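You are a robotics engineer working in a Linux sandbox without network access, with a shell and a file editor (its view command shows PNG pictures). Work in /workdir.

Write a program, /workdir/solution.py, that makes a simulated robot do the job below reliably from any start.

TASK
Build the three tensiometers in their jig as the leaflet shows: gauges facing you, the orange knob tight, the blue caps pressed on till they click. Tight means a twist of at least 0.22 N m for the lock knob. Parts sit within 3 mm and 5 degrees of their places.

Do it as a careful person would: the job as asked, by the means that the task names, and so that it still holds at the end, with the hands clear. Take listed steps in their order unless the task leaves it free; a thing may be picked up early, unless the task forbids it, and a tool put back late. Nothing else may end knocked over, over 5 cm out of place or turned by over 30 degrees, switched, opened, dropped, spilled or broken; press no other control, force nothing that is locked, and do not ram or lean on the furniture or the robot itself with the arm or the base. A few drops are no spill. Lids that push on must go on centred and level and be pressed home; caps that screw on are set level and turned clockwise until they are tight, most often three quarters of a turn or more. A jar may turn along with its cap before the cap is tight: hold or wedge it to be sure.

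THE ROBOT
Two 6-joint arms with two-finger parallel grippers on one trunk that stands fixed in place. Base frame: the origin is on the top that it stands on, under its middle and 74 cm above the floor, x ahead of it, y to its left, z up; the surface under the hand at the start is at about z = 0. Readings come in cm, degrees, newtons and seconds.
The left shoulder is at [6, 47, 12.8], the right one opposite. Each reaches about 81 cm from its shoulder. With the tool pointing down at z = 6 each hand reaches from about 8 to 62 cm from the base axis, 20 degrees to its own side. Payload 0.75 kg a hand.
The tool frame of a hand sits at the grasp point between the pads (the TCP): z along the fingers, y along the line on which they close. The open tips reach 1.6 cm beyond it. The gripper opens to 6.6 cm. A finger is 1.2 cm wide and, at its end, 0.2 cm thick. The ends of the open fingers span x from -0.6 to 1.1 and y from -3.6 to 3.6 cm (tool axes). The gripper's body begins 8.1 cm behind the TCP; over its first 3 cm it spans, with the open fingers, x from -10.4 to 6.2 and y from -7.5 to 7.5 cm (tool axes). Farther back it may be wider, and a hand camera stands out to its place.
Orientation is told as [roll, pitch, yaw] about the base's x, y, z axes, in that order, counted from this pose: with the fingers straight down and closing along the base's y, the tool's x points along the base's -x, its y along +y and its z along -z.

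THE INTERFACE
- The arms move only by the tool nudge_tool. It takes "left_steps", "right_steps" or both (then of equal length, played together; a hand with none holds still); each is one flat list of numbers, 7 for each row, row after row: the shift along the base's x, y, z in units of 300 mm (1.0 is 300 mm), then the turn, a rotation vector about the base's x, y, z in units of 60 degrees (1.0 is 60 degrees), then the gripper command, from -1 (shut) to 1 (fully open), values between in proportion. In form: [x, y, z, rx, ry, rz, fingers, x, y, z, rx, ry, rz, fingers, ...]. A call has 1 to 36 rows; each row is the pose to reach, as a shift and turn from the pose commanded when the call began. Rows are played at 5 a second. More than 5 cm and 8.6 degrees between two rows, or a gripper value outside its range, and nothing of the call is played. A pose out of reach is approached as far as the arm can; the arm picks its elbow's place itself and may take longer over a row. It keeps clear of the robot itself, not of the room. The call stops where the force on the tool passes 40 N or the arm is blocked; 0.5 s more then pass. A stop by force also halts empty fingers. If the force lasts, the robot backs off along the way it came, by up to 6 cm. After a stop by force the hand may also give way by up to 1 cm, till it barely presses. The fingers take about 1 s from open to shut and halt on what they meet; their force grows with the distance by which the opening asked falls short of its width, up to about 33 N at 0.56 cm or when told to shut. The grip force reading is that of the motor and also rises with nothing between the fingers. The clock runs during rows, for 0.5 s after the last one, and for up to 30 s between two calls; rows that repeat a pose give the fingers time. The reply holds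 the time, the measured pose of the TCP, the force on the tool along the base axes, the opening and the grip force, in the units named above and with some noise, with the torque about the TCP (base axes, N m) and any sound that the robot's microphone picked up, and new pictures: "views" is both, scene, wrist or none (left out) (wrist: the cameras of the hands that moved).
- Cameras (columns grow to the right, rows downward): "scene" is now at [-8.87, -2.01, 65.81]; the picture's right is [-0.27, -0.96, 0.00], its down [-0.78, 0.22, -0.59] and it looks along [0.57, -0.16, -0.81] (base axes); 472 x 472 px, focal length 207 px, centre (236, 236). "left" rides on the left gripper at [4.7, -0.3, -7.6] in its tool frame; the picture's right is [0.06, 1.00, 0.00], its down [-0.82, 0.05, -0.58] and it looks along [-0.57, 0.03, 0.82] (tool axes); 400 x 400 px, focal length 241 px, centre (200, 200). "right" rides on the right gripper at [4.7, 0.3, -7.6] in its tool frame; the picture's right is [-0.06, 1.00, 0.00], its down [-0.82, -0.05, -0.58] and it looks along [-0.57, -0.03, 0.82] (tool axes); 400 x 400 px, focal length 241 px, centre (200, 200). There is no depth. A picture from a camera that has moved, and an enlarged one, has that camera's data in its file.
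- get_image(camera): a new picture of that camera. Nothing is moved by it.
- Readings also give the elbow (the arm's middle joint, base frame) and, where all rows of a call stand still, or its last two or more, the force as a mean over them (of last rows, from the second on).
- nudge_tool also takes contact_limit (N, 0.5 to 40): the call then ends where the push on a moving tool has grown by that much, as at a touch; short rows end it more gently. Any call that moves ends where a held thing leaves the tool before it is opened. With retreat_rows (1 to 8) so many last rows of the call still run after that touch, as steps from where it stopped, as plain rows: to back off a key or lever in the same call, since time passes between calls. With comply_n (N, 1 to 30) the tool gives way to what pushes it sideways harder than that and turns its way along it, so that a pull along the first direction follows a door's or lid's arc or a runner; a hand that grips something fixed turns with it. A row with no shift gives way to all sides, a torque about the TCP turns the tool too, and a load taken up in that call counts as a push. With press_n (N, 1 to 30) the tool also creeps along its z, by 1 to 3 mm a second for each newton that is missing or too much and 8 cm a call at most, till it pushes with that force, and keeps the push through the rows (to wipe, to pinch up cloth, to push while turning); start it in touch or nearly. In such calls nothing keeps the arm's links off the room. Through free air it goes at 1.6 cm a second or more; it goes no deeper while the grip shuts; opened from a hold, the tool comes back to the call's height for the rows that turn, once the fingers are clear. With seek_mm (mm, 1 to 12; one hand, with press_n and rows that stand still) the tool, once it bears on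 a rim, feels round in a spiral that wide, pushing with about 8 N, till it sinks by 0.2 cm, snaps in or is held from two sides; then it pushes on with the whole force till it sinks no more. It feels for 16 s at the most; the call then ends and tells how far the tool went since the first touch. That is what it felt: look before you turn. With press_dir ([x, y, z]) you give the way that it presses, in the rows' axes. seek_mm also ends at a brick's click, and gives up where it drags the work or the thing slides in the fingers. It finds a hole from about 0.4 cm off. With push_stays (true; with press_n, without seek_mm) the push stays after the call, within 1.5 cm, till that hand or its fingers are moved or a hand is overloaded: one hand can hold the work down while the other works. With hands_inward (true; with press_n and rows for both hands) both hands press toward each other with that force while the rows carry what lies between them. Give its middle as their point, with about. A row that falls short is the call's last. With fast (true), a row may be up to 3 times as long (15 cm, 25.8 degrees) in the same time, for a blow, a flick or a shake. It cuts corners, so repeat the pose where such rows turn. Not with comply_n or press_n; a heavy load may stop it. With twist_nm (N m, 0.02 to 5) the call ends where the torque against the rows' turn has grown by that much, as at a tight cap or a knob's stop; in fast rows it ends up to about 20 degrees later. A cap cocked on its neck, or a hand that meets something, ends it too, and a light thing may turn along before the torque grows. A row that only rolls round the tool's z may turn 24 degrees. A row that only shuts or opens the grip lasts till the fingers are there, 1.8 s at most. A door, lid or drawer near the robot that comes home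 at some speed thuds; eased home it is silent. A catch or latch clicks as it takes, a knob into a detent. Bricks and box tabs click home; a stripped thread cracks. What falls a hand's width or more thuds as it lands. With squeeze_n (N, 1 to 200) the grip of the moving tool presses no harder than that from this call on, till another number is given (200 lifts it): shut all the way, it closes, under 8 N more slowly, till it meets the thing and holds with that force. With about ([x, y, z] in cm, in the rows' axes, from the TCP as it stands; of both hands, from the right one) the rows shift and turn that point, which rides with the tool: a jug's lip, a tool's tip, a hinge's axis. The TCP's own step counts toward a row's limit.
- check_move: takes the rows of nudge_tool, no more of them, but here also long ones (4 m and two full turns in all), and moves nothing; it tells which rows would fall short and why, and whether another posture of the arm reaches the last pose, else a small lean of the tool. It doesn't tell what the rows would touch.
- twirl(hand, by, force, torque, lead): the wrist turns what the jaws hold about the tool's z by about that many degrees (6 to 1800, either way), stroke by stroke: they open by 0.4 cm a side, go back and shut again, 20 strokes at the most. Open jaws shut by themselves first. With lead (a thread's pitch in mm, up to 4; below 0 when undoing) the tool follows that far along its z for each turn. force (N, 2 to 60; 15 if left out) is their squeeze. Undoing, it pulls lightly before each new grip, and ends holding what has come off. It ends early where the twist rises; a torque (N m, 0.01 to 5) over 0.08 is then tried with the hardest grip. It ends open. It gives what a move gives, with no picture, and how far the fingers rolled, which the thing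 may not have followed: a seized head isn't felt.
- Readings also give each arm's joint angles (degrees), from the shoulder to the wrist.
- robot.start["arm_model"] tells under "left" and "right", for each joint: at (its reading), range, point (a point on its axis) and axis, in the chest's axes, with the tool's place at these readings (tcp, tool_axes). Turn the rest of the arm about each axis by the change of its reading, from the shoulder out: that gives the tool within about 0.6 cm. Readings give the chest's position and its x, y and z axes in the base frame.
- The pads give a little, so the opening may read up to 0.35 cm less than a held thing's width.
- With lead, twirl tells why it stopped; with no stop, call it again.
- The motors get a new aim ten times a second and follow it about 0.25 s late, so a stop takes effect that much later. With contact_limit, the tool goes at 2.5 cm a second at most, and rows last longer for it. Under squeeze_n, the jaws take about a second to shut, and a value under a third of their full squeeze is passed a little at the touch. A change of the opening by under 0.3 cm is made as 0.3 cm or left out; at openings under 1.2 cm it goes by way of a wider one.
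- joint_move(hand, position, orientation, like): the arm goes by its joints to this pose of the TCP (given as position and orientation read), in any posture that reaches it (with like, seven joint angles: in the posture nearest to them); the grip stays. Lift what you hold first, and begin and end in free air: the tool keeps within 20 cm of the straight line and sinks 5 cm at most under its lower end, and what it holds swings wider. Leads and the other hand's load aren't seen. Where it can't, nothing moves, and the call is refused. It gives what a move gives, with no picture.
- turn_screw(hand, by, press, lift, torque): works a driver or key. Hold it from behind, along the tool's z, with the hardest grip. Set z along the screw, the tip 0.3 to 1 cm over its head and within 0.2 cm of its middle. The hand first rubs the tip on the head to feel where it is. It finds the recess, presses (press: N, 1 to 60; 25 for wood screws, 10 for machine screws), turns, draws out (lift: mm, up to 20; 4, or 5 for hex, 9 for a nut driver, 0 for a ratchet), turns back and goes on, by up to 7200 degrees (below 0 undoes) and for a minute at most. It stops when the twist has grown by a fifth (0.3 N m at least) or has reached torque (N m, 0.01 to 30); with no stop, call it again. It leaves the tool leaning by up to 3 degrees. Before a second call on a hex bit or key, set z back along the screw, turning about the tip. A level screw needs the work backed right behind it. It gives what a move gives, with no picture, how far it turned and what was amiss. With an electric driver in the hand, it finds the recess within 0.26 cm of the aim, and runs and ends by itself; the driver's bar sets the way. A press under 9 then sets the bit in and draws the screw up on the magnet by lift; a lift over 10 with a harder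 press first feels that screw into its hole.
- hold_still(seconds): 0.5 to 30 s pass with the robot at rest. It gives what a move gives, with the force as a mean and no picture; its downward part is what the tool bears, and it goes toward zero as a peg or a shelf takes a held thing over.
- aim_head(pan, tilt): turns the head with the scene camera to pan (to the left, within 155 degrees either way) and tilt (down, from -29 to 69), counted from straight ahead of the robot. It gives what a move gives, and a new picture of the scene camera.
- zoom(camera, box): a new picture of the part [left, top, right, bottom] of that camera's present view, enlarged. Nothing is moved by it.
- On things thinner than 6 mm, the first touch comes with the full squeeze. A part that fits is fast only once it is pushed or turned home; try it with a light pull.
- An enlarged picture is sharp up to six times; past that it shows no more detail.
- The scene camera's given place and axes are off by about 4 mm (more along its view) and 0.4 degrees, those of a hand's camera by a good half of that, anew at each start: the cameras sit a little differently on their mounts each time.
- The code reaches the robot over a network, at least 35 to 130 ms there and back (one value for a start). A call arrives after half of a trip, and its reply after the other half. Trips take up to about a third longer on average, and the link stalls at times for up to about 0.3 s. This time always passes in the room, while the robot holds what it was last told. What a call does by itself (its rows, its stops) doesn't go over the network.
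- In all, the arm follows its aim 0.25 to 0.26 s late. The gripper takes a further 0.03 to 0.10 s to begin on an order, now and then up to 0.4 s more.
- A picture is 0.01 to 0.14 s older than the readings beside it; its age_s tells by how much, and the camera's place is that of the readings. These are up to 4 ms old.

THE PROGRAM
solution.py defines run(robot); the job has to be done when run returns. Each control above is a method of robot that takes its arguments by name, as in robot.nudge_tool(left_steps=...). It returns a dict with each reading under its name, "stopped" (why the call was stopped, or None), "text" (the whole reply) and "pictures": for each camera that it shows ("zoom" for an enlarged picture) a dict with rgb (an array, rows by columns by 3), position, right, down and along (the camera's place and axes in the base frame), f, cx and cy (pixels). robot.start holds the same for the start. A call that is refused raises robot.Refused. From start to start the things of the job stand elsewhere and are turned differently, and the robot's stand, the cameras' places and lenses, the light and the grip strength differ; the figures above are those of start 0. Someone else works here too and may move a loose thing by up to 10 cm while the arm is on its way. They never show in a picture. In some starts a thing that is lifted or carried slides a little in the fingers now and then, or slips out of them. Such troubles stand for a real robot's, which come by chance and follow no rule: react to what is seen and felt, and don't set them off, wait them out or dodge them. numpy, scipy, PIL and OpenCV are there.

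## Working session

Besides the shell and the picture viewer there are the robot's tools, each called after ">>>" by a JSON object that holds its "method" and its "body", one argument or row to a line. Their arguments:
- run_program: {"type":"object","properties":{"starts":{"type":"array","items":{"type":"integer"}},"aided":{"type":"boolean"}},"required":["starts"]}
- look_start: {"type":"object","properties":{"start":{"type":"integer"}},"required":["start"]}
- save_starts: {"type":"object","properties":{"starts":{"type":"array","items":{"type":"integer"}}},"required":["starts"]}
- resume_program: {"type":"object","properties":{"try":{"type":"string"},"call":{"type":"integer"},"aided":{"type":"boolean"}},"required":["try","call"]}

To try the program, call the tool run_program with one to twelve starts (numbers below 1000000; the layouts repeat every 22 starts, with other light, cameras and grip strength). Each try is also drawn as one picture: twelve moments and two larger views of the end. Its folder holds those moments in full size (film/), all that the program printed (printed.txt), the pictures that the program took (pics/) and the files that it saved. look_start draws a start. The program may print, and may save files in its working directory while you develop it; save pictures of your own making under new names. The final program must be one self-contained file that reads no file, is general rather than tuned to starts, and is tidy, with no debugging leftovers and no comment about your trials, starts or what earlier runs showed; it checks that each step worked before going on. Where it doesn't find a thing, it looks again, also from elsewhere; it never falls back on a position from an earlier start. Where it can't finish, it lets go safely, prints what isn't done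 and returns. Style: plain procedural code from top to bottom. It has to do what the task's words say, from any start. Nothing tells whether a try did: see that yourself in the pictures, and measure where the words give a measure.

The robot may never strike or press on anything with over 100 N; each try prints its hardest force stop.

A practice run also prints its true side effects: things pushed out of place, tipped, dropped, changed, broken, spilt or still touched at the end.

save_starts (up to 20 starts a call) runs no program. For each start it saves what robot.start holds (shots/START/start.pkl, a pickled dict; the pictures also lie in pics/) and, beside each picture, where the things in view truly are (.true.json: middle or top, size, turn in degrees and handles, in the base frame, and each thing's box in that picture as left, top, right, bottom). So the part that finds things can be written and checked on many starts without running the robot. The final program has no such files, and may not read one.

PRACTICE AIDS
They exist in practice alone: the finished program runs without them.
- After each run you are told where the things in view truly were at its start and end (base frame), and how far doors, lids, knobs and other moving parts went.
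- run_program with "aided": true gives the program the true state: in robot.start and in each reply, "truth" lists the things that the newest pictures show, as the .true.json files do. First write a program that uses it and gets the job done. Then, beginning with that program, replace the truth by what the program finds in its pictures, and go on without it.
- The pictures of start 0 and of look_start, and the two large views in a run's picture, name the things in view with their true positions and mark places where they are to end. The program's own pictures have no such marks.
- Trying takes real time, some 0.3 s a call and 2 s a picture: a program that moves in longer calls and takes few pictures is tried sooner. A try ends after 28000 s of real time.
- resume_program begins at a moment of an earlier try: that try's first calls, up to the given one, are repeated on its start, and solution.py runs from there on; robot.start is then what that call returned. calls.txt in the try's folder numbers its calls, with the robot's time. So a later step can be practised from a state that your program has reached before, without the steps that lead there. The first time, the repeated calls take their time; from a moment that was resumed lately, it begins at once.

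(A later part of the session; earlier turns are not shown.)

>>> {"method": "run_program", "body": {
  "starts": [53,49,52,56,45,64,57,47,50,51,65,54]
}}

```text
start 53: the program ran to its end; ended at 1145 s after 663 calls; force stops 0; side effects: none; picture: runs/041_start53/film.png
truly, at the start (base frame, cm): porous tip middle [25.8, 17.9, 4.9], turned 176.0 degrees; tensiometer shaft middle [33.8, 11.1, 5.4], turned 176.0 degrees; gauge head middle [35.5, -47.1, 4.4], turned -83.0 degrees; porous tip middle [25.4, 11.7, 4.9], turned 176.0 degrees; tensiometer shaft middle [33.4, 4.9, 6.4], turned 176.0 degrees; gauge head middle [34.8, -53.6, 4.4], turned -106.0 degrees; porous tip middle [25.0, 5.5, 4.9], turned 176.0 degrees; tensiometer shaft middle [34.2, 17.3, 7.4], turned 176.0 degrees; gauge head middle [33.9, -60.8, 4.4], turned -91.0 degrees; steady bar middle [19.8, -22.6, 0.6], turned -89.0 degrees; filler cap middle [8.3, -35.1, 0.9], turned -151.0 degrees; filler cap middle [12.8, -36.5, 0.9], turned 171.0 degrees; filler cap middle [18.2, -57.1, 0.9], turned 176.0 degrees; lock knob middle [18.9, -63.8, 1.1], turned -177.0 degrees; gauge board middle [34.5, -53.8, 1.5], turned -97.0 degrees; leaflet middle [61.2, -55.9, 13.3], turned -86.0 degrees
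truly, at the end (base frame, cm): porous tip middle [30.5, -14.5, 4.9], turned -120.0 degrees; tensiometer shaft middle [30.5, -14.5, 10.4], turned 89.0 degrees; gauge head middle [29.3, -14.5, 15.2], turned -91.0 degrees; porous tip middle [30.5, -22.0, 4.9], turned 120.0 degrees; tensiometer shaft middle [30.5, -22.0, 11.4], turned 166.0 degrees; gauge head middle [29.3, -22.0, 17.2], turned -90.0 degrees; porous tip middle [30.5, -29.5, 4.9], turned 103.0 degrees; tensiometer shaft middle [30.4, -29.5, 12.4], turned -105.0 degrees; gauge head middle [29.3, -29.5, 19.2], turned -90.0 degrees; steady bar middle [30.6, -21.9, 11.1], turned -90.0 degrees; filler cap middle [30.1, -29.5, 21.9], turned 132.0 degrees; filler cap middle [30.1, -22.0, 19.9], turned 128.0 degrees; filler cap middle [30.1, -14.5, 18.0], turned -121.0 degrees; lock knob middle [30.5, -35.5, 12.7], turned -104.0 degrees; gauge board middle [34.3, -53.7, 1.5], turned -97.0 degrees; leaflet middle [61.2, -55.9, 13.3], turned -86.0 degrees
The three tensiometers are built.

start 49: the program ran to its end; ended at 1188 s after 662 calls; force stops 0; side effects: none; picture: runs/041_start49/film.png
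truly, at the start (base frame, cm): porous tip middle [21.5, 24.7, 4.9], turned -171.0 degrees; tensiometer shaft middle [30.8, 19.9, 5.4], turned -171.0 degrees; gauge head middle [35.3, -36.0, 4.4], turned -53.0 degrees; porous tip middle [22.5, 18.6, 4.9], turned -171.0 degrees; tensiometer shaft middle [31.8, 13.8, 6.4], turned -171.0 degrees; gauge head middle [37.9, -42.1, 4.4], turned -76.0 degrees; porous tip middle [23.5, 12.4, 4.9], turned -171.0 degrees; tensiometer shaft middle [29.8, 26.0, 7.4], turned -171.0 degrees; gauge head middle [40.7, -48.7, 4.4], turned -61.0 degrees; steady bar middle [16.7, -11.6, 0.6], turned -104.0 degrees; filler cap middle [26.4, -37.5, 0.9], turned 169.0 degrees; filler cap middle [11.0, -35.2, 0.9], turned -164.0 degrees; filler cap middle [17.3, -34.9, 0.9], turned -168.0 degrees; lock knob middle [22.4, -51.8, 1.1], turned -174.0 degrees; shaft board middle [26.6, 19.2, 1.8], turned -81.0 degrees; gauge board middle [37.7, -42.3, 1.5], turned -67.0 degrees
truly, at the end (base frame, cm): porous tip middle [30.5, -4.5, 4.9], turned -178.0 degrees; tensiometer shaft middle [30.4, -4.5, 10.4], turned 105.0 degrees; gauge head middle [29.3, -4.5, 15.2], turned -90.0 degrees; porous tip middle [30.5, -12.0, 4.9], turned 14.0 degrees; tensiometer shaft middle [30.4, -12.1, 11.4], turned -136.0 degrees; gauge head middle [29.2, -12.1, 17.2], turned -91.0 degrees; porous tip middle [30.5, -19.5, 4.9], turned 61.0 degrees; tensiometer shaft middle [30.4, -19.5, 12.4], turned -102.0 degrees; gauge head middle [29.2, -19.5, 19.2], turned -90.0 degrees; steady bar middle [30.6, -12.1, 11.1], turned -90.0 degrees; filler cap middle [30.0, -12.1, 20.0], turned 171.0 degrees; filler cap middle [30.1, -19.5, 21.9], turned -120.0 degrees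; filler cap middle [30.1, -4.5, 17.9], turned 9.0 degrees; lock knob middle [30.5, -25.5, 12.7], turned -118.0 degrees; gauge board middle [37.6, -42.3, 1.5], turned -67.0 degrees; leaflet middle [58.9, -41.2, 13.3], turned -88.0 degrees
The three tensiometers are built.

start 52: the program ran to its end; ended at 1284 s after 743 calls; force stops 0; side effects: none; picture: runs/041_start52/film.png
truly, at the start (base frame, cm): porous tip middle [15.9, 6.2, 4.9], turned -157.0 degrees; tensiometer shaft middle [26.1, 3.9, 5.4], turned -157.0 degrees; gauge head middle [36.2, -47.9, 4.4], turned -78.0 degrees; porous tip middle [18.4, 0.5, 4.9], turned -157.0 degrees; tensiometer shaft middle [28.5, -1.8, 6.4], turned -157.0 degrees; gauge head middle [36.0, -54.5, 4.4], turned -101.0 degrees; porous tip middle [20.8, -5.2, 4.9], turned -157.0 degrees; tensiometer shaft middle [23.6, 9.6, 7.4], turned -157.0 degrees; gauge head middle [35.8, -61.8, 4.4], turned -86.0 degrees; steady bar middle [23.0, -27.6, 0.6], turned -90.0 degrees; filler cap middle [21.8, -47.2, 0.9], turned 162.0 degrees; filler cap middle [26.9, -46.6, 0.9], turned 171.0 degrees; filler cap middle [28.6, -52.0, 0.9], turned -174.0 degrees; lock knob middle [17.4, -53.1, 1.1], turned -167.0 degrees; gauge board middle [35.8, -54.7, 1.5], turned -92.0 degrees; leaflet middle [60.0, -51.3, 13.3], turned -96.0 degrees
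truly, at the end (base frame, cm): porous tip middle [35.5, -19.5, 4.9], turned -135.0 degrees; tensiometer shaft middle [35.4, -19.5, 10.4], turned 136.0 degrees; gauge head middle [34.1, -19.6, 15.2], turned -89.0 degrees; porous tip middle [35.5, -27.0, 4.9], turned 134.0 degrees; tensiometer shaft middle [35.3, -27.0, 11.4], turned 168.0 degrees; gauge head middle [34.1, -27.0, 17.2], turned -90.0 degrees; porous tip middle [35.5, -34.5, 4.9], turned 120.0 degrees; tensiometer shaft middle [35.4, -34.5, 12.4], turned 135.0 degrees; gauge head middle [34.1, -34.5, 19.2], turned -90.0 degrees; steady bar middle [35.5, -27.1, 11.1], turned -90.0 degrees; filler cap middle [34.9, -19.6, 18.0], turned -176.0 degrees; filler cap middle [34.9, -27.0, 19.9], turned 178.0 degrees; filler cap middle [34.8, -34.5, 22.0], turned 107.0 degrees; lock knob middle [35.5, -40.5, 12.7], turned -171.0 degrees; gauge board middle [35.5, -54.9, 1.5], turned -94.0 degrees; leaflet middle [60.0, -51.3, 13.3], turned -96.0 degrees
The three tensiometers are built.

start 56: the program ran to its end; ended at 653 s after 361 calls; force stops 0; side effects: none; picture: runs/041_start56/film.png
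truly, at the start (base frame, cm): porous tip middle [24.4, 23.3, 4.9], turned 154.0 degrees; tensiometer shaft middle [29.2, 14.1, 5.4], turned 154.0 degrees; gauge head middle [31.0, -44.3, 4.4], turned -56.0 degrees; porous tip middle [21.6, 17.8, 4.9], turned 154.0 degrees; tensiometer shaft middle [26.4, 8.5, 6.4], turned 154.0 degrees; gauge head middle [33.2, -50.6, 4.4], turned -79.0 degrees; porous tip middle [18.9, 12.2, 4.9], turned 154.0 degrees; tensiometer shaft middle [31.9, 19.6, 7.4], turned 154.0 degrees; gauge head middle [35.7, -57.4, 4.4], turned -64.0 degrees; steady bar middle [18.7, -18.2, 0.6], turned -80.0 degrees; filler cap middle [30.7, -36.3, 0.9], turned -159.0 degrees; filler cap middle [20.5, -38.2, 0.9], turned 161.0 degrees; filler cap middle [15.4, -37.6, 0.9], turned 144.0 degrees; lock knob middle [14.8, -56.5, 1.1], turned 169.0 degrees; shaft board middle [25.4, 15.9, 1.8], turned -116.0 degrees; leaflet middle [59.2, -42.1, 13.3], turned -79.0 degrees
truly, at the end (base frame, cm): porous tip middle [30.5, -9.5, 4.9], turned 150.0 degrees; tensiometer shaft middle [30.5, -9.5, 10.4], turned 133.0 degrees; gauge head middle [31.1, -44.4, 4.4], turned -58.0 degrees; porous tip middle [30.5, -17.0, 4.9], turned -180.0 degrees; tensiometer shaft middle [30.5, -17.0, 11.4], turned 120.0 degrees; gauge head middle [33.2, -50.6, 4.4], turned -79.0 degrees; porous tip middle [30.5, -24.5, 4.9], turned 31.0 degrees; tensiometer shaft middle [30.5, -24.5, 12.4], turned -134.0 degrees; gauge head middle [35.7, -57.4, 4.4], turned -64.0 degrees; steady bar middle [30.6, -17.1, 11.1], turned -90.0 degrees; filler cap middle [30.7, -36.3, 0.9], turned -159.0 degrees; filler cap middle [20.0, -37.6, 0.9], turned 157.0 degrees; filler cap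 middle [15.4, -37.6, 0.9], turned 144.0 degrees; lock knob middle [18.6, -41.5, 1.1], turned 77.0 degrees; gauge board middle [33.1, -50.8, 1.5], turned -70.0 degrees; leaflet middle [59.2, -42.1, 13.3], turned -79.0 degrees
Not done: knob, head 0, head 1, head 2, cap 0, cap 1, cap 2

start 45: the program ran to its end; ended at 531 s after 228 calls; force stops 0; side effects: none; picture: runs/041_start45/film.png
truly, at the start (base frame, cm): porous tip middle [21.8, 26.9, 4.9], turned 179.0 degrees; tensiometer shaft middle [30.1, 20.5, 5.4], turned 179.0 degrees; gauge head middle [40.7, -36.1, 4.4], turned -105.0 degrees; porous tip middle [21.7, 20.7, 4.9], turned 179.0 degrees; tensiometer shaft middle [30.0, 14.3, 6.4], turned 179.0 degrees; gauge head middle [37.5, -41.8, 4.4], turned -128.0 degrees; porous tip middle [21.6, 14.5, 4.9], turned 179.0 degrees; tensiometer shaft middle [30.2, 26.7, 7.4], turned 179.0 degrees; gauge head middle [34.0, -48.2, 4.4], turned -113.0 degrees; steady bar middle [16.3, -13.2, 0.6], turned -77.0 degrees; filler cap middle [16.7, -33.4, 0.9], turned -177.0 degrees; filler cap middle [21.7, -32.2, 0.9], turned -163.0 degrees; filler cap middle [21.1, -42.7, 0.9], turned 176.0 degrees; lock knob middle [18.9, -49.6, 1.1], turned 161.0 degrees; shaft board middle [25.9, 20.6, 1.8], turned -91.0 degrees; gauge board middle [37.3, -41.9, 1.5], turned -119.0 degrees
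truly, at the end (base frame, cm): porous tip middle [30.5, -4.5, 4.9], turned 151.0 degrees; tensiometer shaft middle [30.0, 20.4, 5.4], turned 179.0 degrees; gauge head middle [40.7, -36.1, 4.4], turned -105.0 degrees; porous tip middle [30.5, -12.0, 4.9], turned 135.0 degrees; tensiometer shaft middle [29.9, 14.2, 6.4], turned 179.0 degrees; gauge head middle [37.5, -41.8, 4.4], turned -128.0 degrees; porous tip middle [31.1, -15.7, 2.7], turned -100.0 degrees; tensiometer shaft middle [30.2, 26.6, 7.4], turned 179.0 degrees; gauge head middle [34.0, -48.2, 4.4], turned -113.0 degrees; steady bar middle [16.3, -13.2, 0.6], turned -77.0 degrees; filler cap middle [16.7, -33.4, 0.9], turned -177.0 degrees; filler cap middle [21.7, -32.2, 0.9], turned -163.0 degrees; filler cap middle [21.1, -42.7, 0.9], turned 176.0 degrees; lock knob middle [18.9, -49.6, 1.1], turned 161.0 degrees; gauge board middle [37.3, -41.9, 1.5], turned -119.0 degrees; leaflet middle [61.7, -42.6, 13.3], turned -91.0 degrees
Not done: tip 2, red shaft, yellow shaft, green shaft, bar, knob, head 0, head 1, head 2, cap 0, cap 1, cap 2

start 64: the program ran to its end; ended at 626 s after 363 calls; force stops 0; side effects: none; picture: runs/041_start64/film.png
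truly, at the start (base frame, cm): porous tip middle [22.1, 14.1, 4.9], turned -155.0 degrees; tensiometer shaft middle [32.3, 12.0, 5.4], turned -155.0 degrees; gauge head middle [39.0, -48.4, 4.4], turned -67.0 degrees; porous tip middle [24.7, 8.5, 4.9], turned -155.0 degrees; tensiometer shaft middle [34.9, 6.4, 6.4], turned -155.0 degrees; gauge head middle [40.0, -54.9, 4.4], turned -90.0 degrees; porous tip middle [27.2, 2.9, 4.9], turned -155.0 degrees; tensiometer shaft middle [29.7, 17.6, 7.4], turned -155.0 degrees; gauge head middle [41.0, -62.1, 4.4], turned -75.0 degrees; steady bar middle [19.7, -20.1, 0.6], turned -87.0 degrees; filler cap middle [11.6, -34.5, 0.9], turned 143.0 degrees; filler cap middle [20.2, -45.7, 0.9], turned 143.0 degrees; filler cap middle [28.9, -44.0, 0.9], turned -158.0 degrees; lock knob middle [16.5, -54.8, 1.1], turned -156.0 degrees; leaflet middle [59.3, -46.0, 13.3], turned -94.0 degrees; gauge board middle [39.8, -55.1, 1.5], turned -81.0 degrees
truly, at the end (base frame, cm): tensiometer shaft middle [30.5, -14.6, 10.4], turned -180.0 degrees; gauge head middle [39.0, -48.4, 4.4], turned -67.0 degrees; porous tip middle [30.5, -22.1, 4.9], turned 136.0 degrees; tensiometer shaft middle [30.5, -22.0, 11.4], turned 180.0 degrees; gauge head middle [40.0, -54.9, 4.4], turned -90.0 degrees; porous tip middle [30.5, -29.5, 4.9], turned 121.0 degrees; tensiometer shaft middle [30.5, -29.5, 12.4], turned -89.0 degrees; gauge head middle [41.0, -62.1, 4.4], turned -75.0 degrees; steady bar middle [30.5, -22.1, 11.1], turned -90.0 degrees; filler cap middle [11.6, -34.5, 0.9], turned 143.0 degrees; filler cap middle [20.2, -45.7, 0.9], turned 143.0 degrees; filler cap middle [28.9, -44.0, 0.9], turned -158.0 degrees; lock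 knob middle [17.6, -42.2, 1.3], turned 119.0 degrees; gauge board middle [39.8, -55.1, 1.5], turned -81.0 degrees; leaflet middle [59.3, -46.0, 13.3], turned -94.0 degrees
Not done: knob, head 0, head 1, head 2, cap 0, cap 1, cap 2

start 57: the program ran to its end; ended at 2100 s after 806 calls; force stops 0; side effects: none; picture: runs/041_start57/film.png
truly, at the start (base frame, cm): porous tip middle [20.7, 10.0, 4.9], turned 176.0 degrees; tensiometer shaft middle [28.6, 3.2, 5.4], turned 176.0 degrees; gauge head middle [43.3, -52.9, 4.4], turned -78.0 degrees; porous tip middle [20.3, 3.8, 4.9], turned 176.0 degrees; tensiometer shaft middle [28.2, -2.9, 6.4], turned 176.0 degrees; gauge head middle [43.0, -59.5, 4.4], turned -101.0 degrees; porous tip middle [19.8, -2.4, 4.9], turned 176.0 degrees; tensiometer shaft middle [29.1, 9.4, 7.4], turned 176.0 degrees; gauge head middle [42.8, -66.8, 4.4], turned -86.0 degrees; steady bar middle [21.2, -25.9, 0.6], turned -109.0 degrees; filler cap middle [31.5, -45.8, 0.9], turned 158.0 degrees; filler cap middle [24.3, -52.4, 0.9], turned 169.0 degrees; filler cap middle [17.7, -54.0, 0.9], turned -154.0 degrees; lock knob middle [32.7, -56.4, 1.1], turned -143.0 degrees; gauge board middle [42.8, -59.7, 1.5], turned -92.0 degrees; leaflet middle [65.8, -58.9, 13.3], turned -84.0 degrees
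truly, at the end (base frame, cm): tensiometer shaft middle [35.4, -19.4, 10.4], turned 131.0 degrees; gauge head middle [77.0, -31.1, 2.5], turned -91.0 degrees; porous tip middle [35.4, -27.0, 4.9], turned 120.0 degrees; tensiometer shaft middle [35.3, -27.0, 11.4], turned 101.0 degrees; gauge head middle [34.2, -19.4, 15.2], turned -90.0 degrees; porous tip middle [35.5, -34.5, 4.9], turned 74.0 degrees; tensiometer shaft middle [35.5, -34.5, 12.4], turned 119.0 degrees; gauge head middle [34.1, -27.0, 17.2], turned -89.0 degrees; steady bar middle [35.5, -26.9, 11.1], turned -90.0 degrees; filler cap middle [31.5, -45.8, 0.9], turned 158.0 degrees; filler cap middle [24.3, -52.4, 0.9], turned 169.0 degrees; filler cap middle [17.7, -54.0, 0.9], turned -154.0 degrees; lock knob middle [35.5, -40.5, 12.7], turned -104.0 degrees; gauge board middle [42.6, -59.6, 1.5], turned -92.0 degrees; leaflet middle [65.8, -58.9, 13.3], turned -84.0 degrees
Not done: head 2, cap 0, cap 1, cap 2

start 47: the program ran to its end; ended at 744 s after 406 calls; force stops 0; side effects: none; picture: runs/041_start47/film.png
truly, at the start (base frame, cm): porous tip middle [14.6, 24.0, 4.9], turned -171.0 degrees; tensiometer shaft middle [23.9, 19.2, 5.4], turned -171.0 degrees; gauge head middle [41.0, -35.3, 4.4], turned -95.0 degrees; porous tip middle [15.6, 17.9, 4.9], turned -171.0 degrees; tensiometer shaft middle [24.8, 13.0, 6.4], turned -171.0 degrees; gauge head middle [38.9, -41.5, 4.4], turned -118.0 degrees; porous tip middle [16.5, 11.8, 4.9], turned -171.0 degrees; tensiometer shaft middle [22.9, 25.3, 7.4], turned -171.0 degrees; gauge head middle [36.6, -48.4, 4.4], turned -103.0 degrees; steady bar middle [16.4, -15.6, 0.6], turned -89.0 degrees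; filler cap middle [27.3, -33.3, 0.9], turned -150.0 degrees; filler cap middle [19.0, -35.2, 0.9], turned 175.0 degrees; filler cap middle [25.4, -40.5, 0.9], turned 170.0 degrees; lock knob middle [25.8, -49.4, 1.1], turned -168.0 degrees; shaft board middle [19.7, 18.5, 1.8], turned -81.0 degrees; gauge board middle [38.6, -41.6, 1.5], turned -109.0 degrees
truly, at the end (base frame, cm): tensiometer shaft middle [30.5, -4.5, 10.4], turned -61.0 degrees; gauge head middle [41.0, -35.3, 4.4], turned -95.0 degrees; tensiometer shaft middle [30.5, -12.0, 11.4], turned 166.0 degrees; gauge head middle [38.9, -41.5, 4.4], turned -118.0 degrees; porous tip middle [30.5, -19.5, 4.9], turned 44.0 degrees; tensiometer shaft middle [72.4, 5.7, 1.1], turned 12.0 degrees; gauge head middle [36.6, -48.4, 4.4], turned -103.0 degrees; steady bar middle [16.4, -15.6, 0.6], turned -89.0 degrees; filler cap middle [27.3, -33.3, 0.9], turned -150.0 degrees; filler cap middle [19.0, -35.2, 0.9], turned 175.0 degrees; filler cap middle [25.4, -40.5, 0.9], turned 170.0 degrees; lock knob middle [25.8, -49.4, 1.1], turned -168.0 degrees; gauge board middle [38.6, -41.6, 1.5], turned -109.0 degrees; leaflet middle [61.8, -43.9, 13.3], turned -90.0 degrees; shaft board middle [19.6, 18.5, 1.8], turned -81.0 degrees
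Not done: green shaft, bar, knob, head 0, head 1, head 2, cap 0, cap 1, cap 2

start 50: the program ran to its end; ended at 1257 s after 683 calls; force stops 0; side effects: none; picture: runs/041_start50/film.png
truly, at the start (base frame, cm): porous tip middle [33.9, 31.3, 4.9], turned 174.0 degrees; tensiometer shaft middle [41.6, 24.2, 5.4], turned 174.0 degrees; gauge head middle [37.4, -26.7, 4.4], turned -62.0 degrees; porous tip middle [33.2, 25.1, 4.9], turned 174.0 degrees; tensiometer shaft middle [40.9, 18.1, 6.4], turned 174.0 degrees; gauge head middle [38.9, -33.1, 4.4], turned -85.0 degrees; porous tip middle [32.6, 19.0, 4.9], turned 174.0 degrees; tensiometer shaft middle [42.2, 30.4, 7.4], turned 174.0 degrees; gauge head middle [40.6, -40.1, 4.4], turned -70.0 degrees; steady bar middle [17.4, -1.6, 0.6], turned -94.0 degrees; filler cap middle [14.2, -22.4, 0.9], turned 172.0 degrees; filler cap middle [9.5, -19.5, 0.9], turned -168.0 degrees; filler cap middle [16.0, -30.0, 0.9], turned 145.0 degrees; lock knob middle [19.2, -39.1, 1.1], turned 167.0 degrees; shaft board middle [37.4, 24.7, 1.8], turned -96.0 degrees; gauge board middle [38.7, -33.3, 1.5], turned -76.0 degrees
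truly, at the end (base frame, cm): porous tip middle [30.5, 5.5, 4.9], turned 135.0 degrees; tensiometer shaft middle [30.4, 5.5, 10.4], turned -92.0 degrees; gauge head middle [29.3, 5.5, 15.2], turned -91.0 degrees; porous tip middle [30.5, -2.0, 4.9], turned 150.0 degrees; tensiometer shaft middle [30.4, -2.1, 11.4], turned -135.0 degrees; gauge head middle [29.2, -2.1, 17.2], turned -90.0 degrees; porous tip middle [30.5, -9.6, 4.9], turned -165.0 degrees; tensiometer shaft middle [30.4, -9.5, 12.4], turned 153.0 degrees; gauge head middle [29.2, -9.5, 19.2], turned -91.0 degrees; steady bar middle [30.5, -2.1, 11.1], turned -90.0 degrees; filler cap middle [30.0, -9.6, 21.9], turned 34.0 degrees; filler cap middle [30.1, 5.5, 18.0], turned 99.0 degrees; filler cap middle [30.0, -2.1, 20.0], turned 80.0 degrees; lock knob middle [30.5, -15.5, 12.7], turned 154.0 degrees; gauge board middle [38.7, -33.3, 1.5], turned -77.0 degrees; leaflet middle [59.8, -39.2, 13.3], turned -86.0 degrees
The three tensiometers are built.

start 51: the program ran to its end; ended at 1404 s after 804 calls; force stops 0; side effects: none; picture: runs/041_start51/film.png
truly, at the start (base frame, cm): porous tip middle [13.6, 6.2, 4.9], turned -163.0 degrees; tensiometer shaft middle [23.5, 2.7, 5.4], turned -163.0 degrees; gauge head middle [37.8, -52.9, 4.4], turned -42.0 degrees; porous tip middle [15.4, 0.2, 4.9], turned -163.0 degrees; tensiometer shaft middle [25.3, -3.2, 6.4], turned -163.0 degrees; gauge head middle [41.5, -58.4, 4.4], turned -65.0 degrees; porous tip middle [17.2, -5.7, 4.9], turned -163.0 degrees; tensiometer shaft middle [21.7, 8.6, 7.4], turned -163.0 degrees; gauge head middle [45.5, -64.4, 4.4], turned -50.0 degrees; steady bar middle [23.3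, -27.5, 0.6], turned -93.0 degrees; filler cap middle [16.6, -36.8, 0.9], turned -155.0 degrees; filler cap middle [23.1, -50.5, 0.9], turned 149.0 degrees; filler cap middle [28.2, -48.7, 0.9], turned 168.0 degrees; lock knob middle [18.0, -58.8, 1.1], turned -179.0 degrees
truly, at the end (base frame, cm): porous tip middle [35.5, -19.5, 4.9], turned 90.0 degrees; tensiometer shaft middle [35.5, -19.5, 10.4], turned 134.0 degrees; gauge head middle [34.3, -19.5, 15.2], turned -90.0 degrees; porous tip middle [35.5, -27.0, 4.9], turned 104.0 degrees; tensiometer shaft middle [35.5, -26.9, 11.4], turned 178.0 degrees; gauge head middle [34.3, -26.9, 17.2], turned -89.0 degrees; porous tip middle [35.5, -34.5, 4.9], turned 106.0 degrees; tensiometer shaft middle [35.4, -34.4, 12.4], turned 134.0 degrees; gauge head middle [34.3, -34.4, 19.2], turned -90.0 degrees; steady bar middle [35.6, -27.0, 11.1], turned -90.0 degrees; filler cap middle [35.1, -26.9, 19.9], turned 163.0 degrees; filler cap middle [35.1, -19.5, 18.0], turned 153.0 degrees; filler cap middle [35.1, -34.4, 22.0], turned -45.0 degrees; lock knob middle [35.5, -40.5, 12.7], turned -78.0 degrees; gauge board middle [41.3, -58.6, 1.5], turned -56.0 degrees; leaflet middle [63.5, -63.7, 13.3], turned -87.0 degrees
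The three tensiometers are built.

start 65: the program ran to its end; ended at 1286 s after 746 calls; force stops 1, the hardest at 47 N; side effects: none; picture: runs/041_start65/film.png
truly, at the start (base frame, cm): porous tip middle [21.5, 35.4, 4.9], turned 165.0 degrees; tensiometer shaft middle [28.0, 27.2, 5.4], turned 165.0 degrees; gauge head middle [37.4, -27.8, 4.4], turned -83.0 degrees; porous tip middle [19.9, 29.4, 4.9], turned 165.0 degrees; tensiometer shaft middle [26.5, 21.2, 6.4], turned 165.0 degrees; gauge head middle [36.5, -34.4, 4.4], turned -106.0 degrees; porous tip middle [18.4, 23.4, 4.9], turned 165.0 degrees; tensiometer shaft middle [29.6, 33.2, 7.4], turned 165.0 degrees; gauge head middle [35.6, -41.6, 4.4], turned -91.0 degrees; steady bar middle [15.4, -4.1, 0.6], turned -93.0 degrees; filler cap middle [24.2, -22.0, 0.9], turned -165.0 degrees; filler cap middle [22.8, -16.6, 0.9], turned 179.0 degrees; filler cap middle [12.8, -31.2, 0.9], turned 154.0 degrees; lock knob middle [24.4, -38.0, 1.1], turned -160.0 degrees; shaft board middle [24.0, 28.3, 1.8], turned -105.0 degrees; gauge board middle [36.3, -34.5, 1.5], turned -97.0 degrees
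truly, at the end (base frame, cm): porous tip middle [30.4, 5.5, 4.9], turned 137.0 degrees; tensiometer shaft middle [30.4, 5.5, 10.4], turned 121.0 degrees; gauge head middle [29.2, 5.5, 15.2], turned -90.0 degrees; porous tip middle [30.5, -2.0, 4.9], turned 136.0 degrees; tensiometer shaft middle [30.4, -2.0, 11.4], turned 165.0 degrees; gauge head middle [29.2, -2.0, 17.2], turned -90.0 degrees; porous tip middle [30.5, -9.5, 4.9], turned -108.0 degrees; tensiometer shaft middle [30.4, -9.4, 12.4], turned 143.0 degrees; gauge head middle [29.1, -9.4, 19.2], turned -90.0 degrees; steady bar middle [30.5, -1.9, 11.1], turned -90.0 degrees; filler cap middle [30.1, 5.5, 17.9], turned -111.0 degrees; filler cap middle [29.9, -9.4, 21.9], turned -144.0 degrees; filler cap middle [30.0, -2.1, 19.9], turned 52.0 degrees; lock knob middle [30.5, -15.5, 12.7], turned -169.0 degrees; gauge board middle [36.1, -34.5, 1.5], turned -97.0 degrees; leaflet middle [54.6, -40.0, 13.3], turned -88.0 degrees
Not done: head 2

start 54: the program ran to its end; ended at 1194 s after 670 calls; force stops 0; side effects: none; picture: runs/041_start54/film.png
truly, at the start (base frame, cm): porous tip middle [30.1, 30.5, 4.9], turned 153.0 degrees; tensiometer shaft middle [34.7, 21.2, 5.4], turned 153.0 degrees; gauge head middle [28.9, -30.0, 4.4], turned -53.0 degrees; porous tip middle [27.2, 25.0, 4.9], turned 153.0 degrees; tensiometer shaft middle [31.9, 15.6, 6.4], turned 153.0 degrees; gauge head middle [31.4, -36.1, 4.4], turned -76.0 degrees; porous tip middle [24.4, 19.5, 4.9], turned 153.0 degrees; tensiometer shaft middle [37.5, 26.7, 7.4], turned 153.0 degrees; gauge head middle [34.2, -42.8, 4.4], turned -61.0 degrees; steady bar middle [12.6, -6.0, 0.6], turned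 -85.0 degrees; filler cap middle [19.5, -25.0, 0.9], turned 174.0 degrees; filler cap middle [15.1, -25.1, 0.9], turned 168.0 degrees; filler cap middle [19.8, -31.6, 0.9], turned -176.0 degrees; lock knob middle [7.7, -33.1, 1.1], turned -171.0 degrees; shaft board middle [31.0, 23.1, 1.8], turned -117.0 degrees; gauge board middle [31.3, -36.3, 1.5], turned -67.0 degrees
truly, at the end (base frame, cm): porous tip middle [25.5, 0.5, 4.9], turned 104.0 degrees; tensiometer shaft middle [25.3, 0.5, 10.4], turned 104.0 degrees; gauge head middle [24.1, 0.6, 15.2], turned -91.0 degrees; porous tip middle [25.5, -7.0, 4.9], turned 89.0 degrees; tensiometer shaft middle [25.4, -7.0, 11.4], turned 61.0 degrees; gauge head middle [24.1, -6.9, 17.2], turned -91.0 degrees; porous tip middle [25.5, -14.5, 4.9], turned -164.0 degrees; tensiometer shaft middle [25.4, -14.5, 12.4], turned 75.0 degrees; gauge head middle [24.1, -14.6, 19.2], turned -89.0 degrees; steady bar middle [25.5, -6.9, 11.1], turned -90.0 degrees; filler cap middle [24.9, -6.9, 19.9], turned 133.0 degrees; filler cap middle [25.0, -14.6, 21.9], turned -11.0 degrees; filler cap middle [24.9, 0.6, 17.9], turned 155.0 degrees; lock knob middle [25.5, -20.5, 12.7], turned 63.0 degrees; gauge board middle [31.0, -36.3, 1.5], turned -68.0 degrees; leaflet middle [54.7, -43.9, 13.3], turned -90.0 degrees
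The three tensiometers are built.
```

```bash
cd /workdir; for k in 45; do echo == $k; grep -E "DROP|FIT|STOPPED|ADOPT|PLAN|heard" runs/041_start$k/log.txt | awk '$1>30' | cut -c1-150 | head -12; done;  grep -n "FIT tip 1" runs/041_start45/log.txt | head -1; awk '$1>=90 && $1<=135' runs/041_start45/log.txt | cut -c1-170
```

```text
== 45
34 PLAN tip 0 left at [21.68 27.08  1.57] tilt 0 (head -46 lean 15 z 6.8) (head -75 lean 15 z 6.9) spin 0 w 2.20
65 FIT tip 0 True [-0.   -0.02 -0.08 -0.03 -0.19 -0.18] t 116.20
65 PLAN tip 1 left at [21.76 20.92  1.58] tilt 0 (head -31 lean 30 z 6.8) (head -75 lean 30 z 6.9) spin 0 w 2.20
97 FIT tip 1 True [ 0.07 -0.06 -0.06 -0.08 -0.17 -0.08] t 160.30
97 PLAN tip 2 right at [21.64 14.7   1.57] tilt 0 (head 104 lean 45 z 6.8) (head -30 lean 45 z 6.8) spin 0 w 2.20
117 STOPPED stopped in row 4 (right hand): the held thing left the tool; the commanded pose is now the measured one
127 ADOPT tip 2 True [ 34.42 -15.87   2.51] tilt 89 yaw 56 fit 0.82 col 1.00
127 PLAN tip 2 right at [ 34.42 -15.87   2.51] tilt 89 (head 170 lean 41 z 3.7) RELAY [ 41.24 -16.96   1.1 ] (head -60 lean 40 z 2.2) spin 0 w 2.20
136 PLAN tip 2 right at [ 34.42 -15.83   2.71] tilt 90 (head 169 lean 40 z 3.8) RELAY [ 41.24 -16.96   1.1 ] (head -60 lean 40 z 2.2) spin 0 w 2.20
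146 ADOPT tip 2 True [ 34.48 -15.83   2.54] tilt 89 yaw 93 fit 0.82 col 1.00
146 PLAN tip 2 right at [ 34.48 -15.83   2.54] tilt 89 (head 174 lean 41 z 3.7) RELAY [ 41.24 -16.96   1.1 ] (head -60 lean 40 z 2.2) spin 0 w 2.20
153 PLAN tip 2 right at [ 34.45 -15.99   2.54] tilt 89 (head 172 lean 41 z 3.7) RELAY [ 41.24 -16.96   1.1 ] (head -60 lean 40 z 2.2) spin 0 w 2.20
134:97 FIT tip 1 True [ 0.07 -0.06 -0.06 -0.08 -0.17 -0.08] t 160.30
90   move l  miss [ 0.07 -0.12  0.22] 0.3deg push 0.00 F [0.0, -1.0, 2.8] h 0.61 gap 2.08
91   move l  miss [ 0.08 -0.16  0.29] 0.4deg push 0.00 F [-0.7, -1.5, 2.0] h 0.30 gap 2.08
92   move l  miss [ 0.08 -0.15  0.15] 0.2deg push 0.00 F [-1.0, 3.8, 2.7] h 0.01 gap 2.08
93 LOWER ['tip 1'] 0.01
94 fingers left 4.00 3.99 0.00
95   move l  miss [ 0.06 -0.   -0.21] 0.2deg push None F [1.2, -0.6, -4.1]  gap 3.99
95 INSERT ['tip 1'] True
96 look left jig + 0.81,0.91 d0.07 | tip 1 + 0.85,1.00 d0.13 
97 look scene jig + 0.78,0.98 d0.02 | tip 1 ? 
97 CHECK ['left', 'tip 1'] True
97 FIT tip 1 True [ 0.07 -0.06 -0.06 -0.08 -0.17 -0.08] t 160.30
97 CHECKPOINT tip 2 97
97 PLAN tip 2 right at [21.64 14.7   1.57] tilt 0 (head 104 lean 45 z 6.8) (head -30 lean 45 z 6.8) spin 0 w 2.20
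98 travel left True t 168.80 q [  0. -18.  95.  -1.  93.  -0.] miss [0.02 0.01 0.13]
99 fingers right 4.00 3.96 0.00
100 travel right True t 176.90 q [ 68.  48.  59.  40.  41. -58.] miss [-0.4   0.24  0.12]
101 look right shaft board + 0.86,0.88 d0.23 | green shaft + 0.99,0.97 d0.01 | red shaft + 0.91,1.00 d0.02 | tip 2 + 0.80,1.00 d0.02 
102   move r  miss [-0.22  0.03 -0.05] 0.6deg push None F [0.8, 1.9, 1.7]  gap 3.96
103 look right shaft board + 0.81,0.96 d0.03 | tip 2 + 0.83,1.00 d0.05 
104   move r  miss [ 0.01 -0.01  0.  ] 0.3deg push None F [0.7, 1.8, 2.5]  gap 3.96
105 fingers right 0 2.08 30.20
105 TAKE ['tip 2'] True
106   move r  miss [-0.1  -0.28 -0.54] 0.6deg push 0.00 F [-0.2, -0.8, -4.9] h 2.81 gap 2.05
106 LIFT ['tip 2'] True
107 travel right True t 191.20 q [ 70.  21.  99. -45.  76. 120.] miss [ 0.21 -0.09 -0.15]
108 look right jig + 0.78,1.00 d0.17 | tip 2 + 0.52,0.57 d0.30 
109 look scene jig + 0.66,0.95 d0.01 | tip 2 ? 
110   move r  miss [ 0.12 -0.09  0.04] 0.2deg push None F [0.1, 0.7, 1.8] h 3.94 gap 2.05
111 look right jig + 0.84,1.00 d0.05 | tip 2 + 0.54,0.97 d0.13 
112   move r  miss [-0.02 -0.2  -0.01] 0.3deg push None F [0.2, 4.9, 0.1] h 3.29 gap 1.91
113   move r  miss [-0.02 -0.2  -0.03] 0.3deg push None F [-4.3, -7.8, 3.1] h 3.27 gap 1.88
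114   move r  miss [-0.01 -0.19 -0.06] 0.4deg push None F [-4.9, -8.6, 3.3] h 3.24 gap 1.88
115   move r  miss [-0.01 -0.15 -0.05] 0.3deg push None F [-1.9, -5.3, -0.3] h 3.25 gap 1.88
116   move r  miss [ 0.02 -0.03  0.01] 0.2deg push None F [-3.2, -6.1, -2.2] h 3.31 gap 1.88
116 LINE_UP ['tip 2'] True
117 STOPPED stopped in row 4 (right hand): the held thing left the tool; the commanded pose is now the measured one
117   text: stopped in row 4 (right hand): the held thing left the tool; the commanded pose is now the measured one
117   move r FAILED miss [0.2  0.44 0.02] 0.8deg push 0.00 F [1.0, -0.1, 2.4] h 2.99 gap 0.00
118 LOWER ['tip 2'] 2.99
119   move r  miss [-0.13 -0.13 -0.27] 0.6deg push 0.00 F [-0.4, 0.5, -2.8] h 3.94 gap 0.00
119 LIFT ['tip 2'] False
119 INSERT ['tip 2'] False
120 fingers right 0 0.00 23.40
120 LAY_DOWN ['tip 2'] None
121 travel right True t 207.10 q [ -0. -18.  96.   0.  93.   2.] miss [ 0.12  0.09 -0.14]
124 TURNS_UP_AT ['tip 2'] False
124 SIGHT scene camera tip 2 75 1.45 [ 34.7 -16.3   2.2] t91 y-25; 1.29 [ 34.7 -16.3   2.1] t91 y101; 0.80 [ 34.7 -16.1   2.2] t91 y175;
124 SIGHT scene camera tip 2 75 1.48 [ 34.7 -16.1   1.9] t88 y-74; 1.36 [ 34.7 -16.1   1.8] t85 y109; 1.24 [ 34.7 -16.1   1.9] t90 y-97;
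125 fingers right 6.60 6.60 0.10
126 travel right True t 216.10 q [50. 20. 88.  1. 72.  1.] miss [-0.25 -0.14 -0.15]
126 TAKE_VANTAGE ['right'] True
127 SIGHT right camera tip 2 76 1.63 [ 34.4 -15.9   2.5] t89 y62; 1.61 [ 34.4 -15.9   2.6] t89 y92; 1.58 [ 34.4 -15.9   2.7] t90 y-82;
127 ADOPT tip 2 True [ 34.42 -15.87   2.51] tilt 89 yaw 56 fit 0.82 col 1.00
127 FIND_AGAIN ['tip 2'] True
127 LOCATE ['tip 2'] True
127 PLAN tip 2 right at [ 34.42 -15.87   2.51] tilt 89 (head 170 lean 41 z 3.7) RELAY [ 41.24 -16.96   1.1 ] (head -60 lean 40 z 2.2) spin 0 w 2.20
128 fingers right 4.00 3.99 0.10
129 travel right True t 231.80 q [  35.   47.   65.   27.   99. -137.] miss [ 0.14 -0.    0.31]
130 look right tip 2 + 0.82,0.33 d0.27 
131   move r  miss [ 0.03 -0.01 -0.02] 0.3deg push None F [-2.3, -1.3, 1.7]  gap 3.99
132 look right tip 2 NO 0.83,0.17 d0.09 
132 TAKE ['tip 2'] False
133 travel right True t 241.20 q [ -1. -18.  95.   1.  93.   1.] miss [0.22 0.09 0.04]
```

```bash
cd /workdir && wc -l src/*.py core.py && ls runs | tail -30
```

```text
   182 src/a_base.py
    60 src/b_things.py
   205 src/c_model.py
   220 src/d_see.py
   174 src/e_find.py
   229 src/f_move.py
   197 src/g_plan.py
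   476 src/h_job.py
  1743 core.py
  3486 total
027_start24
027_start42
028_start24
029_start24
030_start24
031_start24
032_start24
033_start24
034_start3
034_start6
035_start6
036_start3
037_start25
037_start29
037_start31
038_start29
039_start31
040_start29
041_start45
041_start47
041_start49
041_start50
041_start51
041_start52
041_start53
041_start54
041_start56
041_start57
041_start64
041_start65
```

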